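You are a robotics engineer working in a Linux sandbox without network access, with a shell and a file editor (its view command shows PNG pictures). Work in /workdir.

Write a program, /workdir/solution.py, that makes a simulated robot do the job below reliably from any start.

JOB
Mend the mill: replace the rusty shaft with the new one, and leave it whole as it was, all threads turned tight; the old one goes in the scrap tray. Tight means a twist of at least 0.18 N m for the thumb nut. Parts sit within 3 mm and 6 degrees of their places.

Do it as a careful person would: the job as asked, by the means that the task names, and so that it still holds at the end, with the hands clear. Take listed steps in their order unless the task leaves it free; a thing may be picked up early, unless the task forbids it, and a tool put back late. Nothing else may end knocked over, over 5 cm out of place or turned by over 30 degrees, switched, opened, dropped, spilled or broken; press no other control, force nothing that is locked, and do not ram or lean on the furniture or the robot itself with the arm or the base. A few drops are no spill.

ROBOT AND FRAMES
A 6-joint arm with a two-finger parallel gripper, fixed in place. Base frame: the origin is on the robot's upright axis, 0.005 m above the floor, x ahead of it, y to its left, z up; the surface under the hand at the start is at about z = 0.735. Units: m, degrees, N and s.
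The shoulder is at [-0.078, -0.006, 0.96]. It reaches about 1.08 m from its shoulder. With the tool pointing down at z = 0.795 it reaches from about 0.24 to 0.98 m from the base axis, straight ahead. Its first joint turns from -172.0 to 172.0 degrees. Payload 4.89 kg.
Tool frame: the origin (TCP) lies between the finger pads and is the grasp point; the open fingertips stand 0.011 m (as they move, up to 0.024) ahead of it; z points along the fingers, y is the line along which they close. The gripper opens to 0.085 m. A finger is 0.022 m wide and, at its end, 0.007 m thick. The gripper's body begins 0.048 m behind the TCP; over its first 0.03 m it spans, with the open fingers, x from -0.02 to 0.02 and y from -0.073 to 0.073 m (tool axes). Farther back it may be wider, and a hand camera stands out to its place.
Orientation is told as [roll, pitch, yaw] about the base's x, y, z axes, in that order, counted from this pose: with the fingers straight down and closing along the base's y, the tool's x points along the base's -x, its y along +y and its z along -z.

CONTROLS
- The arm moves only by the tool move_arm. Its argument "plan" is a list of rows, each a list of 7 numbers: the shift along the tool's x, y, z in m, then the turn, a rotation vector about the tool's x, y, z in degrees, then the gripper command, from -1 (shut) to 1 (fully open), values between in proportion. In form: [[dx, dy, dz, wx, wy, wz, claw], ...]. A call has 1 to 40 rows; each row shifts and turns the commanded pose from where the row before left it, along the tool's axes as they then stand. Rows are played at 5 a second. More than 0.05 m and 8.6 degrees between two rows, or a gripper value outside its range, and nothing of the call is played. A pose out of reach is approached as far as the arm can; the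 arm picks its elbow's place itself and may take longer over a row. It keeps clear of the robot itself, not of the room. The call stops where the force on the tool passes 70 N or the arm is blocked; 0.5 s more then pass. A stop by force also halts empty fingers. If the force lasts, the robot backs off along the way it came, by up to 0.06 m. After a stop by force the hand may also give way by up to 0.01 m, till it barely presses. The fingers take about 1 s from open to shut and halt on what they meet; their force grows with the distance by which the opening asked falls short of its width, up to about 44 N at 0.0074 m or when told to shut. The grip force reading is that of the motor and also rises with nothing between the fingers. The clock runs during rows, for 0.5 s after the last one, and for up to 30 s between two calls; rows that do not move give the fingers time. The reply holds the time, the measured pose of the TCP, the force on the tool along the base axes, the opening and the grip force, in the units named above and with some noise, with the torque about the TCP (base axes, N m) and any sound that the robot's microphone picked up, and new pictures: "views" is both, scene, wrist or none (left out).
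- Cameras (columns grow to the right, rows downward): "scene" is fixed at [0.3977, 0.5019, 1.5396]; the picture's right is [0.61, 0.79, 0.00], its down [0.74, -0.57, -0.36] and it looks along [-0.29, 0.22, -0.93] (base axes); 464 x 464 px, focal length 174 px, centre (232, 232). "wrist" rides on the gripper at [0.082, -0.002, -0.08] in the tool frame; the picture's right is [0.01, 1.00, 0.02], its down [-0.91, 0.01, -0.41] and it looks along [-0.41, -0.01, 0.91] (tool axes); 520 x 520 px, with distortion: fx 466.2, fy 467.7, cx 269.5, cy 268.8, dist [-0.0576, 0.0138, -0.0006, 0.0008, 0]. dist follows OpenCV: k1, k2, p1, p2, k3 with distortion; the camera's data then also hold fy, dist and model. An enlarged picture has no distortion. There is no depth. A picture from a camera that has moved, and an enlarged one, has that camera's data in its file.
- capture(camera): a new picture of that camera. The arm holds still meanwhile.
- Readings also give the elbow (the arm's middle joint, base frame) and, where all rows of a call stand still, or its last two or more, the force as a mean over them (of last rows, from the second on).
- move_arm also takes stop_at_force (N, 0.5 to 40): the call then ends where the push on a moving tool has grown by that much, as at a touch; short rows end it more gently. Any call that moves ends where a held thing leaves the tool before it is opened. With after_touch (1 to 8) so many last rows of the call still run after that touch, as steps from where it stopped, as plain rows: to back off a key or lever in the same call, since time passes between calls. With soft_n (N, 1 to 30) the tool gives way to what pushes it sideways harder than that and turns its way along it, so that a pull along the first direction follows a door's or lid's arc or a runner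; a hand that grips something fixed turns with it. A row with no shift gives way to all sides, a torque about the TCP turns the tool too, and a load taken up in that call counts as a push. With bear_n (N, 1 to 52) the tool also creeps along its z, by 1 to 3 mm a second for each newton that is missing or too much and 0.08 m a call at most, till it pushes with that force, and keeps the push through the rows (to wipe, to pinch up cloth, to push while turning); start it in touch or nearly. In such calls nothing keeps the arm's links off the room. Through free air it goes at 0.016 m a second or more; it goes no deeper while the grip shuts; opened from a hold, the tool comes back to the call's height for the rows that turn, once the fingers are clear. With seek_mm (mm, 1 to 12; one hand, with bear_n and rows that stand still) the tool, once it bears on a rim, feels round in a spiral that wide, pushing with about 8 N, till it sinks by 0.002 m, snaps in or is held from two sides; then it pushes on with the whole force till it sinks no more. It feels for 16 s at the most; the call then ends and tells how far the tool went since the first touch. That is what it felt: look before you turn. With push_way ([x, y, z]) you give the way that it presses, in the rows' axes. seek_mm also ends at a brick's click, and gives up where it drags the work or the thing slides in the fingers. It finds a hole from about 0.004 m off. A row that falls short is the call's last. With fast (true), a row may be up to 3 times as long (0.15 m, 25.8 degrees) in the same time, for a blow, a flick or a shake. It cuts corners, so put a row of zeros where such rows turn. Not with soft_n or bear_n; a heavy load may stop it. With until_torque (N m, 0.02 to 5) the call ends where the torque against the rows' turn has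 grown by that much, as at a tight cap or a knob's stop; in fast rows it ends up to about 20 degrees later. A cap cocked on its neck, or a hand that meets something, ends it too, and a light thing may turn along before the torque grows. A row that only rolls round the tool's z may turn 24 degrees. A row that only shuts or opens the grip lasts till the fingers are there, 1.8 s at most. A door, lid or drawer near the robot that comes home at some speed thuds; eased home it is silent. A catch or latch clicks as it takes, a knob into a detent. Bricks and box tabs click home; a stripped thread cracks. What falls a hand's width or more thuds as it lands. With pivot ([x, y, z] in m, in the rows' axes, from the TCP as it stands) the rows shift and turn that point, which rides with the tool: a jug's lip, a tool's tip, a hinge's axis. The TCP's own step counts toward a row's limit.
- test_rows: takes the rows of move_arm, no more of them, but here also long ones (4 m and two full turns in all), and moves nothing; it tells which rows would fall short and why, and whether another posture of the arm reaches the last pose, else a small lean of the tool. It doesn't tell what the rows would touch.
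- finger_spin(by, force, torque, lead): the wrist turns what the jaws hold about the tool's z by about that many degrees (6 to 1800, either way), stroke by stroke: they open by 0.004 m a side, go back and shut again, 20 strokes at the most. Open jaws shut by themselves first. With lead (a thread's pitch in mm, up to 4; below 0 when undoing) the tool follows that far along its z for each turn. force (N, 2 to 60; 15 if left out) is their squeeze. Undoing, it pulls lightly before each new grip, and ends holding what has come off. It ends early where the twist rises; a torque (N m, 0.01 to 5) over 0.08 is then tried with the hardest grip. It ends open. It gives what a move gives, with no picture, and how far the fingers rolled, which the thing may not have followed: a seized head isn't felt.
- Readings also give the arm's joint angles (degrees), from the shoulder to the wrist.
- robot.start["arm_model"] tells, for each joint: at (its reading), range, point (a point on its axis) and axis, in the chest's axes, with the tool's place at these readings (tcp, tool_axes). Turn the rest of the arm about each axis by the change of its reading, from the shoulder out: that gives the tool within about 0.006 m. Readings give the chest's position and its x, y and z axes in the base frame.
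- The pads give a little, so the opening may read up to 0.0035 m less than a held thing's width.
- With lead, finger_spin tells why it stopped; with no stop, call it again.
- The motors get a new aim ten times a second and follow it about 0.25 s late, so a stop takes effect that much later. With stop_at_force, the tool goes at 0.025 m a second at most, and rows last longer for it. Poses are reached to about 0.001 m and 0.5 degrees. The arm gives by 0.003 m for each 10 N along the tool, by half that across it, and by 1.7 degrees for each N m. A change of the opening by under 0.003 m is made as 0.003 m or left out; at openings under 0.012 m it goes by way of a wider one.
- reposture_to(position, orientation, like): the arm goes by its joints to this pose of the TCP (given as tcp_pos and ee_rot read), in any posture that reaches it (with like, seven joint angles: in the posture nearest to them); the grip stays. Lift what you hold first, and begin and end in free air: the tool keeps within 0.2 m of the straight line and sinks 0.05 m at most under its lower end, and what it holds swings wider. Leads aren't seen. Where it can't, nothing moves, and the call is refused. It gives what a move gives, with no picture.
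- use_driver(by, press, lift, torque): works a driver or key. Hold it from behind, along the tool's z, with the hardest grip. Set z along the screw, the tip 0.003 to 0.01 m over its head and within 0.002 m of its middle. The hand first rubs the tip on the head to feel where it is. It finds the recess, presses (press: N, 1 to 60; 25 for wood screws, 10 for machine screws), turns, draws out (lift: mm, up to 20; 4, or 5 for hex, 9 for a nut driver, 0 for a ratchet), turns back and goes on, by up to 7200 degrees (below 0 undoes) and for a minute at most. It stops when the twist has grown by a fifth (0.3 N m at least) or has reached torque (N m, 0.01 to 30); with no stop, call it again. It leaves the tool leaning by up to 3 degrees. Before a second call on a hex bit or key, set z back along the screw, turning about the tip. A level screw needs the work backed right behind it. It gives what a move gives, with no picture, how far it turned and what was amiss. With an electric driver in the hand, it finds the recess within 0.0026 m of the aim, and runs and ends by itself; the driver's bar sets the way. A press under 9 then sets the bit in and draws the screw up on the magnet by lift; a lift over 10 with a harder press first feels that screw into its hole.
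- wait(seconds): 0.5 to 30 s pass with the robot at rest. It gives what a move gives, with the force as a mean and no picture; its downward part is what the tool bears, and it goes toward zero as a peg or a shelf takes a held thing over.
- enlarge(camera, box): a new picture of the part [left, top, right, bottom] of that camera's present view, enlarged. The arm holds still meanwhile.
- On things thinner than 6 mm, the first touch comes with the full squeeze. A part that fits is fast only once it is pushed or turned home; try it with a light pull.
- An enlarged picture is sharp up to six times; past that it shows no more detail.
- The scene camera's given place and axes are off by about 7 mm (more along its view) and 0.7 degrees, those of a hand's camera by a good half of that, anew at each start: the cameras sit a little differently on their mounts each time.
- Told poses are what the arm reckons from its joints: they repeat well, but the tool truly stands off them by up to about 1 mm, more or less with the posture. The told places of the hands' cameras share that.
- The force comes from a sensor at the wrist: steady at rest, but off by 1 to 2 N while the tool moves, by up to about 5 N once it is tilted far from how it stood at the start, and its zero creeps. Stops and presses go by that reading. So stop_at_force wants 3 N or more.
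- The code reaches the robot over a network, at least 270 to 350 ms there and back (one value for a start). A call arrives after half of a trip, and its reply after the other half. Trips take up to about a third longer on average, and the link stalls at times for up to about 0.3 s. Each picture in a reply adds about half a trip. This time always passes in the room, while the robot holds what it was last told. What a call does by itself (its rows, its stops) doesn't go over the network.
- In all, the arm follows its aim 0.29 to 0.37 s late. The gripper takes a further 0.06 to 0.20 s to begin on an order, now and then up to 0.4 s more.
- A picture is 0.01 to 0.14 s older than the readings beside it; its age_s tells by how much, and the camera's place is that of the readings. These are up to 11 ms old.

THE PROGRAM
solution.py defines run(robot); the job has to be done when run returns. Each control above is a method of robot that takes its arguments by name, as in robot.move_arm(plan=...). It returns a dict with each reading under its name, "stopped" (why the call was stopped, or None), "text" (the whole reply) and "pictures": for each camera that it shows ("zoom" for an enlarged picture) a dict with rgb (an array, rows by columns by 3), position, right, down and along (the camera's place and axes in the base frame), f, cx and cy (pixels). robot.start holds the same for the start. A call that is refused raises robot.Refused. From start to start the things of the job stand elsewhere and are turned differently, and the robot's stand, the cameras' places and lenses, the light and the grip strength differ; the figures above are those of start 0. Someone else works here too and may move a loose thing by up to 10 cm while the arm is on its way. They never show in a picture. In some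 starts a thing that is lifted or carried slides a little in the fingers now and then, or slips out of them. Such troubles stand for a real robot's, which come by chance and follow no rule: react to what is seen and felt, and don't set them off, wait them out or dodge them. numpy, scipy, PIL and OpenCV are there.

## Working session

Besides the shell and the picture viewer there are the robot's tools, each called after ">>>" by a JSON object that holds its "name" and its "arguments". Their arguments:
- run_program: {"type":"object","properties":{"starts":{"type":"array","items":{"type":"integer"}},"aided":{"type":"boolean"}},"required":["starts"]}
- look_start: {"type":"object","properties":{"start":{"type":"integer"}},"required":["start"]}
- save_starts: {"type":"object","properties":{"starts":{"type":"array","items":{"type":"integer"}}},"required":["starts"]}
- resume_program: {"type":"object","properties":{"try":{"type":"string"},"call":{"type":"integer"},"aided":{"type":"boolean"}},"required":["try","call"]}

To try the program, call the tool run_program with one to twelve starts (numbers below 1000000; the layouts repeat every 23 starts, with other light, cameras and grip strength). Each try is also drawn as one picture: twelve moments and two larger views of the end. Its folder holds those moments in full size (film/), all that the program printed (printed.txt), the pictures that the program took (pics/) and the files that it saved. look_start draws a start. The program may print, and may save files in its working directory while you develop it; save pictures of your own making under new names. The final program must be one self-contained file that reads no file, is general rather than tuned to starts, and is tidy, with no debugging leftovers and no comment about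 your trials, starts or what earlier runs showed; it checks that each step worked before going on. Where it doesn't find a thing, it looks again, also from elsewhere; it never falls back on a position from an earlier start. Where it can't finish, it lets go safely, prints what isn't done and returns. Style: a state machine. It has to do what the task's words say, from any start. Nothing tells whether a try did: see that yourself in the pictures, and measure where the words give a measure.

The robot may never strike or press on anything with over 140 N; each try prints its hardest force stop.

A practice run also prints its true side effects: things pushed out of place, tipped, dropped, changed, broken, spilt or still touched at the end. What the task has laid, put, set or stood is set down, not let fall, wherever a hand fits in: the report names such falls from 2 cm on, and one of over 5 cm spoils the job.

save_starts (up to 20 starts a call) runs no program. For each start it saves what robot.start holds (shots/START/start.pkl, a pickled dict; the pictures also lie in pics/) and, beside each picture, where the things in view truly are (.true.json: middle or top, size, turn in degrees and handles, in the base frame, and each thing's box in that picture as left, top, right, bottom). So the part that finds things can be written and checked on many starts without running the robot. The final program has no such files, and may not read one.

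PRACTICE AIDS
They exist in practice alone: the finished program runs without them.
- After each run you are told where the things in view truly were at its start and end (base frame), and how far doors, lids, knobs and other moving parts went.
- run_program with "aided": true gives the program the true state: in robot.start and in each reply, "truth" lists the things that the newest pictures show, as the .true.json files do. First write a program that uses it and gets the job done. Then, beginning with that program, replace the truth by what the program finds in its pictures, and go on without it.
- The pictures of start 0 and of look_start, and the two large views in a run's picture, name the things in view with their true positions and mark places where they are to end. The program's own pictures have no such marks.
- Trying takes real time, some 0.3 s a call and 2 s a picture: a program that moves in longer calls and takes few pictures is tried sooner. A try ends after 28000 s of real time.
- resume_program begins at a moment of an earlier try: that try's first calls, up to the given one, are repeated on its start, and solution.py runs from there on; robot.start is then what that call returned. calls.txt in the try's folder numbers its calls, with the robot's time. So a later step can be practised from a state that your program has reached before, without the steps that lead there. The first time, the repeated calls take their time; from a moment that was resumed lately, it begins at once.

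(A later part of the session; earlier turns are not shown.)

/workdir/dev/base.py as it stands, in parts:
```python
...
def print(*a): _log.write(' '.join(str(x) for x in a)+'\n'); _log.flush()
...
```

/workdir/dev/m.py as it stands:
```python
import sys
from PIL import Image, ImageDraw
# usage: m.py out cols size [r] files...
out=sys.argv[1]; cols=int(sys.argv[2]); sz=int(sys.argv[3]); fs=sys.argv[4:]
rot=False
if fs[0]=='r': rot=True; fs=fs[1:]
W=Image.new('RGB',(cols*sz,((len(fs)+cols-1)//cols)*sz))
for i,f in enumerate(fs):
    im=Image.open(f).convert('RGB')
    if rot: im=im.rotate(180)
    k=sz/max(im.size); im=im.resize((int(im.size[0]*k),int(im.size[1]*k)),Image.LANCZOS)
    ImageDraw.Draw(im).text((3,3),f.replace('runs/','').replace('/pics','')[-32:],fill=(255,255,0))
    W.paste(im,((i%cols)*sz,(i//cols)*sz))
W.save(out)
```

>>> {"name": "run_program", "arguments": {"starts": [5001,5004,5007,5010,5016,5019,43,44,45,20,21,22]}}

```text
start 5001: the program ran to its end; ended at 1539 s after 621 calls; force stops 0; side effects: none; picture: runs/043_start5001/film.png
truly, at the start (base frame, m): new shaft middle [0.598, 0.655, 0.791], turned 29.0 degrees; ring burr middle [0.382, 0.662, 0.817], turned -40.0 degrees; brass hopper middle [0.382, 0.662, 0.843], turned -40.0 degrees; bridge bar middle [0.382, 0.662, 0.87], turned -40.0 degrees; mill crank middle [0.41, 0.639, 0.913], turned -40.0 degrees; thumb nut middle [0.341, 0.696, 0.88], turned -40.0 degrees; thumb nut middle [0.423, 0.627, 0.882], turned 119.0 degrees; scrap tray top [0.613, 0.396, 0.737], turned -25.0 degrees
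truly, at the end (base frame, m): new shaft middle [0.382, 0.662, 0.851], turned 50.0 degrees; ring burr middle [0.382, 0.663, 0.816], turned -36.0 degrees; brass hopper middle [0.383, 0.662, 0.843], turned -40.0 degrees; bridge bar middle [0.382, 0.662, 0.87], turned -40.0 degrees; spacer collar middle [0.382, 0.662, 0.883], turned -40.0 degrees; mill crank middle [0.41, 0.638, 0.913], turned -40.0 degrees; thumb nut middle [0.341, 0.696, 0.88], turned -128.0 degrees; thumb nut middle [0.423, 0.627, 0.88], turned 38.0 degrees; rusty shaft middle [0.618, 0.394, 0.75], turned -116.0 degrees; scrap tray top [0.613, 0.396, 0.737], turned -25.0 degrees; scrap tray middle [0.613, 0.396, 0.752], turned -25.0 degrees; wooden block middle [0.551, 0.576, 0.748], turned -22.0 degrees
seat: the part left the fingers
The mill is mended and the rusty shaft lies in the scrap tray.

start 5004: the program ran to its end; ended at 1574 s after 575 calls; force stops 0; side effects: none; picture: runs/043_start5004/film.png
truly, at the start (base frame, m): new shaft middle [0.367, 0.702, 0.8], turned 6.0 degrees; ring burr middle [0.309, 0.636, 0.826], turned -44.0 degrees; brass hopper middle [0.309, 0.636, 0.852], turned -44.0 degrees; bridge bar middle [0.309, 0.636, 0.879], turned -44.0 degrees; spacer collar middle [0.309, 0.635, 0.893], turned -44.0 degrees; mill crank middle [0.336, 0.61, 0.921], turned -44.0 degrees; thumb nut middle [0.271, 0.673, 0.89], turned 103.0 degrees; thumb nut middle [0.347, 0.599, 0.891], turned 166.0 degrees; rusty shaft middle [0.309, 0.635, 0.86], turned -44.0 degrees; scrap tray top [0.517, 0.392, 0.747], turned -34.0 degrees; grounds box middle [0.3, 0.626, 0.777], turned -44.0 degrees
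truly, at the end (base frame, m): new shaft middle [0.31, 0.635, 0.86], turned 46.0 degrees; ring burr middle [0.309, 0.636, 0.826], turned -45.0 degrees; brass hopper middle [0.309, 0.636, 0.852], turned -44.0 degrees; bridge bar middle [0.309, 0.635, 0.879], turned -44.0 degrees; spacer collar middle [0.31, 0.635, 0.892], turned -45.0 degrees; mill crank middle [0.336, 0.61, 0.921], turned -44.0 degrees; thumb nut middle [0.271, 0.673, 0.889], turned 133.0 degrees; thumb nut middle [0.347, 0.599, 0.889], turned 173.0 degrees; rusty shaft middle [0.516, 0.392, 0.759], turned -124.0 degrees; scrap tray top [0.517, 0.392, 0.747], turned -34.0 degrees; scrap tray middle [0.517, 0.392, 0.76], turned -34.0 degrees; wooden block middle [0.464, 0.565, 0.758], turned -31.0 degrees
The mill is mended and the rusty shaft lies in the scrap tray.

start 5007: the program ran to its end; ended at 1289 s after 474 calls; force stops 0; side effects: none; picture: runs/043_start5007/film.png
truly, at the start (base frame, m): new shaft middle [0.6, 0.604, 0.804], turned -128.0 degrees; ring burr middle [0.421, 0.584, 0.83], turned -45.0 degrees; brass hopper middle [0.421, 0.584, 0.857], turned -45.0 degrees; bridge bar middle [0.421, 0.584, 0.884], turned -45.0 degrees; mill crank middle [0.448, 0.557, 0.927], turned -45.0 degrees; thumb nut middle [0.459, 0.546, 0.896], turned 178.0 degrees; rusty shaft middle [0.421, 0.583, 0.865], turned -45.0 degrees; scrap tray top [0.633, 0.301, 0.75], turned -65.0 degrees; wooden block middle [0.553, 0.441, 0.761], turned -31.0 degrees; scrap tray middle [0.633, 0.301, 0.763], turned -65.0 degrees; grounds box middle [0.411, 0.574, 0.78], turned -45.0 degrees
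truly, at the end (base frame, m): new shaft middle [0.422, 0.584, 0.865], turned -135.0 degrees; ring burr middle [0.421, 0.584, 0.83], turned -45.0 degrees; brass hopper middle [0.421, 0.584, 0.857], turned -46.0 degrees; bridge bar middle [0.422, 0.584, 0.884], turned -45.0 degrees; spacer collar middle [0.422, 0.583, 0.897], turned -46.0 degrees; mill crank middle [0.448, 0.557, 0.927], turned -45.0 degrees; thumb nut middle [0.382, 0.622, 0.894], turned -80.0 degrees; thumb nut middle [0.459, 0.546, 0.894], turned 31.0 degrees; rusty shaft middle [0.633, 0.3, 0.762], turned 25.0 degrees; scrap tray top [0.633, 0.301, 0.75], turned -65.0 degrees; scrap tray middle [0.633, 0.301, 0.763], turned -65.0 degrees; wooden block middle [0.553, 0.441, 0.761], turned -31.0 degrees
The mill is mended and the rusty shaft lies in the scrap tray.

start 5010: the program ran to its end; ended at 1356 s after 479 calls; force stops 0; side effects: none; picture: runs/043_start5010/film.png
truly, at the start (base frame, m): new shaft middle [0.395, 0.848, 0.802], turned 29.0 degrees; ring burr middle [0.344, 0.743, 0.828], turned -43.0 degrees; brass hopper middle [0.344, 0.743, 0.854], turned -43.0 degrees; bridge bar middle [0.345, 0.743, 0.88], turned -43.0 degrees; spacer collar middle [0.345, 0.743, 0.894], turned -43.0 degrees; mill crank middle [0.372, 0.718, 0.922], turned -43.0 degrees; thumb nut middle [0.383, 0.707, 0.892], turned -100.0 degrees; rusty shaft middle [0.345, 0.743, 0.862], turned -43.0 degrees; scrap tray top [0.547, 0.487, 0.75], turned -46.0 degrees
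truly, at the end (base frame, m): new shaft middle [0.345, 0.743, 0.862], turned 46.0 degrees; ring burr middle [0.344, 0.743, 0.828], turned -43.0 degrees; brass hopper middle [0.344, 0.743, 0.854], turned -44.0 degrees; bridge bar middle [0.345, 0.743, 0.88], turned -43.0 degrees; spacer collar middle [0.345, 0.743, 0.893], turned -43.0 degrees; mill crank middle [0.371, 0.718, 0.922], turned -44.0 degrees; thumb nut middle [0.306, 0.779, 0.891], turned 171.0 degrees; thumb nut middle [0.383, 0.707, 0.89], turned 127.0 degrees; rusty shaft middle [0.547, 0.488, 0.762], turned 45.0 degrees; scrap tray top [0.547, 0.487, 0.75], turned -46.0 degrees; scrap tray middle [0.547, 0.487, 0.763], turned -46.0 degrees; wooden block middle [0.516, 0.689, 0.76], turned -3.0 degrees
lift: the fingers missed the hopper
The mill is mended and the rusty shaft lies in the scrap tray.

start 5016: the program ran to its end; ended at 1470 s after 480 calls; force stops 0; side effects: none; picture: runs/043_start5016/film.png
truly, at the start (base frame, m): new shaft middle [0.435, 0.634, 0.805], turned -66.0 degrees; ring burr middle [0.339, 0.707, 0.831], turned -44.0 degrees; brass hopper middle [0.339, 0.707, 0.858], turned -44.0 degrees; bridge bar middle [0.339, 0.707, 0.885], turned -44.0 degrees; spacer collar middle [0.339, 0.707, 0.899], turned -44.0 degrees; mill crank middle [0.366, 0.681, 0.928], turned -44.0 degrees; thumb nut middle [0.301, 0.745, 0.896], turned -44.0 degrees; thumb nut middle [0.378, 0.669, 0.897], turned -22.0 degrees; rusty shaft middle [0.339, 0.707, 0.866], turned -44.0 degrees; scrap tray top [0.561, 0.429, 0.751], turned -43.0 degrees; grounds box middle [0.33, 0.698, 0.781], turned -44.0 degrees
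truly, at the end (base frame, m): new shaft middle [0.34, 0.707, 0.866], turned -134.0 degrees; ring burr middle [0.339, 0.707, 0.831], turned -54.0 degrees; brass hopper middle [0.339, 0.707, 0.858], turned -45.0 degrees; bridge bar middle [0.34, 0.707, 0.885], turned -45.0 degrees; spacer collar middle [0.34, 0.707, 0.899], turned -43.0 degrees; mill crank middle [0.367, 0.682, 0.928], turned -44.0 degrees; thumb nut middle [0.301, 0.745, 0.896], turned -65.0 degrees; thumb nut middle [0.378, 0.669, 0.896], turned 11.0 degrees; rusty shaft middle [0.561, 0.43, 0.764], turned -133.0 degrees; scrap tray top [0.561, 0.429, 0.751], turned -43.0 degrees; scrap tray middle [0.561, 0.429, 0.766], turned -43.0 degrees; wooden block middle [0.565, 0.646, 0.762], turned -29.0 degrees
lift: the part left the fingers
park: the part left the fingers
seat: the part left the fingers
lift: the fingers missed the bridge bar
The mill is mended and the rusty shaft lies in the scrap tray.

start 5019: the program ran to its end; ended at 1438 s after 536 calls; force stops 0; side effects: none; picture: runs/043_start5019/film.png
truly, at the start (base frame, m): new shaft middle [0.399, 0.606, 0.795], turned -53.0 degrees; ring burr middle [0.268, 0.738, 0.822], turned -42.0 degrees; brass hopper middle [0.268, 0.738, 0.85], turned -42.0 degrees; bridge bar middle [0.268, 0.738, 0.879], turned -42.0 degrees; spacer collar middle [0.268, 0.738, 0.894], turned -42.0 degrees; mill crank middle [0.297, 0.712, 0.925], turned -42.0 degrees; thumb nut middle [0.225, 0.776, 0.89], turned -42.0 degrees; rusty shaft middle [0.268, 0.738, 0.859], turned -42.0 degrees; scrap tray top [0.49, 0.472, 0.738], turned -23.0 degrees
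truly, at the end (base frame, m): 
The mill is mended and the rusty shaft lies in the scrap tray.

start 43: the program ran to its end; ended at 1129 s after 361 calls; force stops 0; side effects: none; picture: runs/043_start43/film.png
truly, at the start (base frame, m): new shaft middle [0.603, 0.513, 0.797], turned 57.0 degrees; ring burr middle [0.507, 0.668, 0.823], turned -44.0 degrees; brass hopper middle [0.507, 0.668, 0.85], turned -44.0 degrees; bridge bar middle [0.508, 0.668, 0.877], turned -44.0 degrees; mill crank middle [0.535, 0.642, 0.92], turned -44.0 degrees; thumb nut middle [0.469, 0.706, 0.888], turned 104.0 degrees; rusty shaft middle [0.508, 0.668, 0.858], turned -44.0 degrees; scrap tray top [0.725, 0.386, 0.743], turned -38.0 degrees
truly, at the end (base frame, m): new shaft middle [0.508, 0.668, 0.858], turned 47.0 degrees; ring burr middle [0.507, 0.668, 0.823], turned -44.0 degrees; brass hopper middle [0.507, 0.668, 0.85], turned -45.0 degrees; bridge bar middle [0.508, 0.668, 0.877], turned -45.0 degrees; spacer collar middle [0.508, 0.668, 0.89], turned -44.0 degrees; mill crank middle [0.535, 0.643, 0.92], turned -43.0 degrees; thumb nut middle [0.469, 0.706, 0.887], turned -51.0 degrees; thumb nut middle [0.546, 0.631, 0.887], turned -57.0 degrees; rusty shaft middle [0.724, 0.384, 0.755], turned -128.0 degrees; scrap tray top [0.725, 0.386, 0.743], turned -38.0 degrees; scrap tray middle [0.725, 0.386, 0.756], turned -38.0 degrees; wooden block middle [0.752, 0.582, 0.754], turned -48.0 degrees
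The mill is mended and the rusty shaft lies in the scrap tray.

start 44: the program ran to its end; ended at 1772 s after 738 calls; force stops 0; side effects: none; picture: runs/043_start44/film.png
truly, at the start (base frame, m): ring burr middle [0.349, 0.768, 0.825], turned -44.0 degrees; brass hopper middle [0.349, 0.768, 0.852], turned -44.0 degrees; bridge bar middle [0.349, 0.768, 0.88], turned -44.0 degrees; mill crank middle [0.377, 0.741, 0.925], turned -44.0 degrees; scrap tray top [0.577, 0.506, 0.743], turned -57.0 degrees
truly, at the end (base frame, m): new shaft middle [0.349, 0.768, 0.861], turned -134.0 degrees; ring burr middle [0.35, 0.768, 0.825], turned -49.0 degrees; brass hopper middle [0.349, 0.769, 0.852], turned -43.0 degrees; bridge bar middle [0.349, 0.768, 0.88], turned -43.0 degrees; spacer collar middle [0.35, 0.767, 0.894], turned -155.0 degrees; mill crank middle [0.377, 0.741, 0.924], turned -44.0 degrees; thumb nut middle [0.309, 0.807, 0.891], turned 179.0 degrees; thumb nut middle [0.389, 0.73, 0.891], turned -106.0 degrees; rusty shaft middle [0.577, 0.508, 0.755], turned 33.0 degrees; scrap tray top [0.577, 0.506, 0.743], turned -57.0 degrees; scrap tray middle [0.577, 0.506, 0.757], turned -57.0 degrees; wooden block middle [0.531, 0.719, 0.754], turned -18.0 degrees
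park: the part left the fingers
lift: the part left the fingers
seat: the part left the fingers
The mill is mended and the rusty shaft lies in the scrap tray.

start 45: the program ran to its end; ended at 1195 s after 411 calls; force stops 0; side effects: none; picture: runs/043_start45/film.png
truly, at the start (base frame, m): new shaft middle [0.48, 0.559, 0.797], turned -127.0 degrees; brass hopper middle [0.39, 0.681, 0.848], turned -43.0 degrees; bridge bar middle [0.391, 0.681, 0.874], turned -43.0 degrees; mill crank middle [0.418, 0.656, 0.917], turned -43.0 degrees; thumb nut middle [0.352, 0.717, 0.886], turned 17.0 degrees; scrap tray top [0.618, 0.423, 0.744], turned -29.0 degrees
truly, at the end (base frame, m): new shaft middle [0.391, 0.681, 0.856], turned -133.0 degrees; ring burr middle [0.391, 0.681, 0.822], turned -43.0 degrees; brass hopper middle [0.391, 0.682, 0.848], turned -43.0 degrees; bridge bar middle [0.391, 0.681, 0.874], turned -43.0 degrees; spacer collar middle [0.391, 0.68, 0.888], turned -42.0 degrees; mill crank middle [0.417, 0.656, 0.917], turned -43.0 degrees; thumb nut middle [0.352, 0.717, 0.885], turned 53.0 degrees; thumb nut middle [0.429, 0.646, 0.885], turned 46.0 degrees; rusty shaft middle [0.619, 0.424, 0.756], turned -118.0 degrees; scrap tray top [0.618, 0.423, 0.744], turned -29.0 degrees; scrap tray middle [0.618, 0.423, 0.758], turned -29.0 degrees; wooden block middle [0.61, 0.574, 0.755], turned -15.0 degrees
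The mill is mended and the rusty shaft lies in the scrap tray.

start 20: the program ran to its end; ended at 1169 s after 347 calls; force stops 0; side effects: none; picture: runs/043_start20/film.png
truly, at the start (base frame, m): new shaft middle [0.603, 0.513, 0.797], turned 57.0 degrees; ring burr middle [0.507, 0.668, 0.823], turned -44.0 degrees; brass hopper middle [0.507, 0.668, 0.85], turned -44.0 degrees; bridge bar middle [0.508, 0.668, 0.877], turned -44.0 degrees; spacer collar middle [0.508, 0.668, 0.891], turned -44.0 degrees; mill crank middle [0.534, 0.642, 0.92], turned -44.0 degrees; thumb nut middle [0.469, 0.706, 0.888], turned 104.0 degrees; thumb nut middle [0.546, 0.631, 0.889], turned 85.0 degrees; rusty shaft middle [0.508, 0.668, 0.858], turned -44.0 degrees; scrap tray top [0.724, 0.386, 0.743], turned -38.0 degrees
truly, at the end (base frame, m): new shaft middle [0.507, 0.668, 0.858], turned 47.0 degrees; ring burr middle [0.507, 0.668, 0.823], turned -42.0 degrees; brass hopper middle [0.507, 0.668, 0.85], turned -45.0 degrees; bridge bar middle [0.507, 0.668, 0.877], turned -44.0 degrees; spacer collar middle [0.507, 0.668, 0.89], turned -46.0 degrees; mill crank middle [0.534, 0.643, 0.92], turned -43.0 degrees; thumb nut middle [0.469, 0.706, 0.887], turned -50.0 degrees; thumb nut middle [0.546, 0.631, 0.887], turned -6.0 degrees; rusty shaft middle [0.723, 0.385, 0.755], turned -128.0 degrees; scrap tray top [0.724, 0.386, 0.743], turned -38.0 degrees; scrap tray middle [0.724, 0.386, 0.756], turned -38.0 degrees; wooden block middle [0.752, 0.582, 0.754], turned -48.0 degrees
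The mill is mended and the rusty shaft lies in the scrap tray.

start 21: the program ran to its end; ended at 1808 s after 760 calls; force stops 0; side effects: none; picture: runs/043_start21/film.png
truly, at the start (base frame, m): new shaft middle [0.471, 0.79, 0.798], turned -127.0 degrees; ring burr middle [0.349, 0.768, 0.825], turned -44.0 degrees; brass hopper middle [0.349, 0.768, 0.852], turned -44.0 degrees; bridge bar middle [0.349, 0.768, 0.88], turned -44.0 degrees; spacer collar middle [0.35, 0.768, 0.894], turned -44.0 degrees; mill crank middle [0.377, 0.741, 0.925], turned -44.0 degrees; rusty shaft middle [0.35, 0.768, 0.861], turned -44.0 degrees; scrap tray top [0.577, 0.506, 0.743], turned -57.0 degrees; grounds box middle [0.34, 0.758, 0.773], turned -44.0 degrees
truly, at the end (base frame, m): new shaft middle [0.35, 0.768, 0.861], turned -134.0 degrees; ring burr middle [0.349, 0.768, 0.825], turned -44.0 degrees; brass hopper middle [0.349, 0.768, 0.852], turned -45.0 degrees; bridge bar middle [0.35, 0.768, 0.88], turned -44.0 degrees; spacer collar middle [0.35, 0.767, 0.894], turned -45.0 degrees; mill crank middle [0.377, 0.741, 0.925], turned -44.0 degrees; thumb nut middle [0.309, 0.806, 0.891], turned -8.0 degrees; thumb nut middle [0.389, 0.73, 0.891], turned -114.0 degrees; rusty shaft middle [0.576, 0.506, 0.755], turned 33.0 degrees; scrap tray top [0.577, 0.506, 0.743], turned -57.0 degrees; scrap tray middle [0.577, 0.506, 0.757], turned -57.0 degrees; wooden block middle [0.531, 0.719, 0.754], turned -18.0 degrees
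park: the part left the fingers
park: the part left the fingers
The mill is mended and the rusty shaft lies in the scrap tray.

start 22: the program ran to its end; ended at 1185 s after 403 calls; force stops 0; side effects: none; picture: runs/043_start22/film.png
truly, at the start (base frame, m): new shaft middle [0.481, 0.559, 0.797], turned -127.0 degrees; brass hopper middle [0.391, 0.681, 0.848], turned -43.0 degrees; bridge bar middle [0.391, 0.681, 0.874], turned -43.0 degrees; mill crank middle [0.418, 0.656, 0.917], turned -43.0 degrees; scrap tray top [0.618, 0.423, 0.744], turned -29.0 degrees; scrap tray middle [0.618, 0.423, 0.758], turned -29.0 degrees
truly, at the end (base frame, m): new shaft middle [0.391, 0.681, 0.856], turned -133.0 degrees; ring burr middle [0.391, 0.681, 0.822], turned -43.0 degrees; brass hopper middle [0.391, 0.681, 0.848], turned -42.0 degrees; bridge bar middle [0.392, 0.681, 0.874], turned -43.0 degrees; spacer collar middle [0.391, 0.68, 0.888], turned -43.0 degrees; mill crank middle [0.418, 0.656, 0.916], turned -43.0 degrees; thumb nut middle [0.352, 0.717, 0.885], turned 112.0 degrees; thumb nut middle [0.429, 0.646, 0.885], turned -11.0 degrees; rusty shaft middle [0.619, 0.423, 0.756], turned -118.0 degrees; scrap tray top [0.618, 0.423, 0.744], turned -29.0 degrees; scrap tray middle [0.618, 0.423, 0.758], turned -29.0 degrees; wooden block middle [0.61, 0.574, 0.755], turned -16.0 degrees
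The mill is mended and the rusty shaft lies in the scrap tray.
```

```bash
cd /workdir; tail -4 runs/043_start5019/calls.txt | cut -c1-140; F=$(ls runs/043_start5019/pics/*wrist.png | tail -5); echo $F; python3 dev/m.py /tmp/end5019.png 3 420 r $F
```

```text
533 1421.0 s move_arm
534 1428.2 s move_arm
535 1432.3 s move_arm
536 1437.8 s move_arm
runs/043_start5019/pics/586_wrist.png runs/043_start5019/pics/587_wrist.png runs/043_start5019/pics/588_wrist.png runs/043_start5019/pics/589_wrist.png runs/043_start5019/pics/590_wrist.png
```

View /tmp/end5019.png

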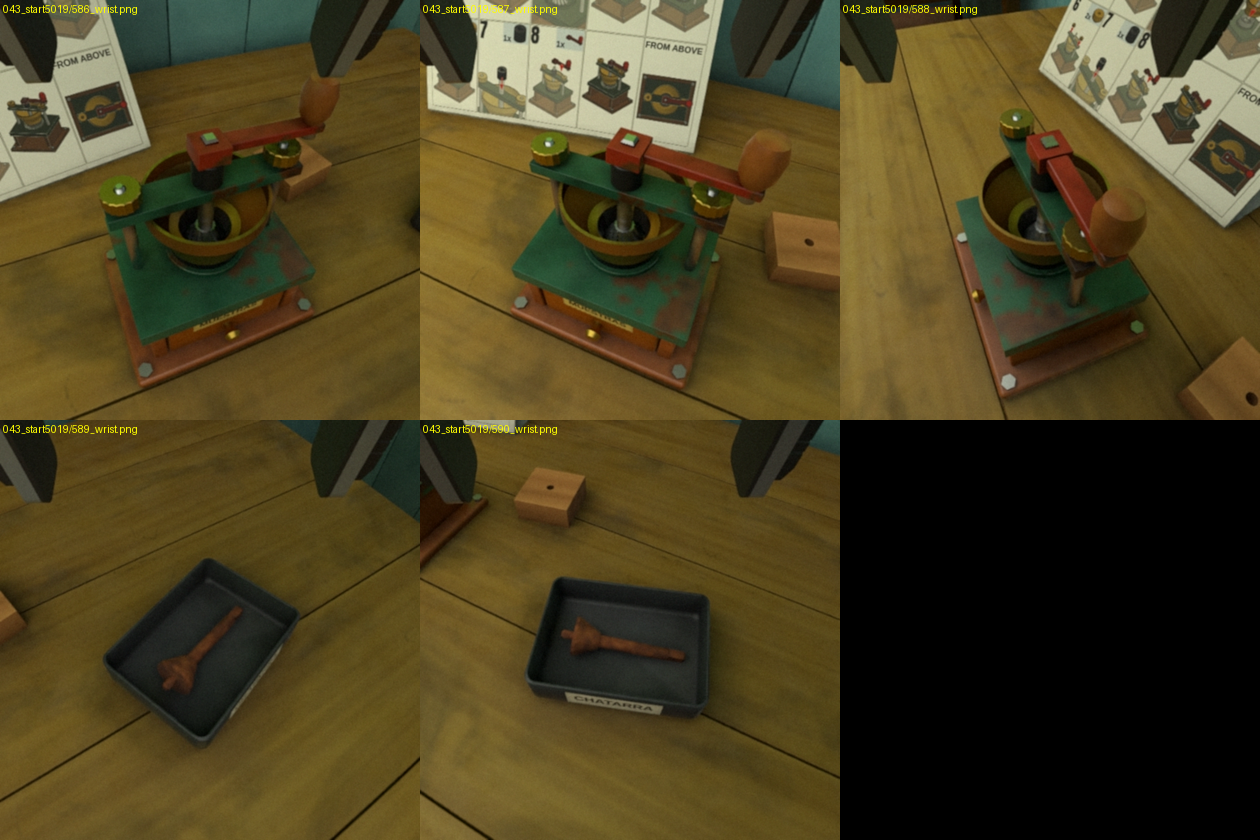

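```bash
cd /workdir && cmp solution.py runs/043_start22/solution.py && cmp solution.py dev/versions/v043.py && echo "same file"; grep -c "left the fingers" runs/043_*/printed.txt | grep -v ":0"; grep -H -E "missed|Not done|stuck|met something" runs/043_*/printed.txt; grep -l "The mill is mended" runs/043_*/printed.txt | wc -l
```

```text
same file
runs/043_start21/printed.txt:2
runs/043_start44/printed.txt:3
runs/043_start5001/printed.txt:1
runs/043_start5016/printed.txt:3
runs/043_start5010/printed.txt:lift: the fingers missed the hopper
runs/043_start5016/printed.txt:lift: the fingers missed the bridge bar
12
```

```bash
cd /workdir && cmp solution.py dev/versions/v043.py && echo identical && python3 -c "import ast;t=ast.parse(open('solution.py').read());print('run defined:',any(getattr(n,'name','')=='run' for n in t.body))" && wc -l solution.py && (grep -nE "truth|pickle|imwrite|np\.load|[^_.a-z]open\(" solution.py || echo "no file access or truth use")
```

```text
identical
run defined: True
1975 solution.py
no file access or truth use
```

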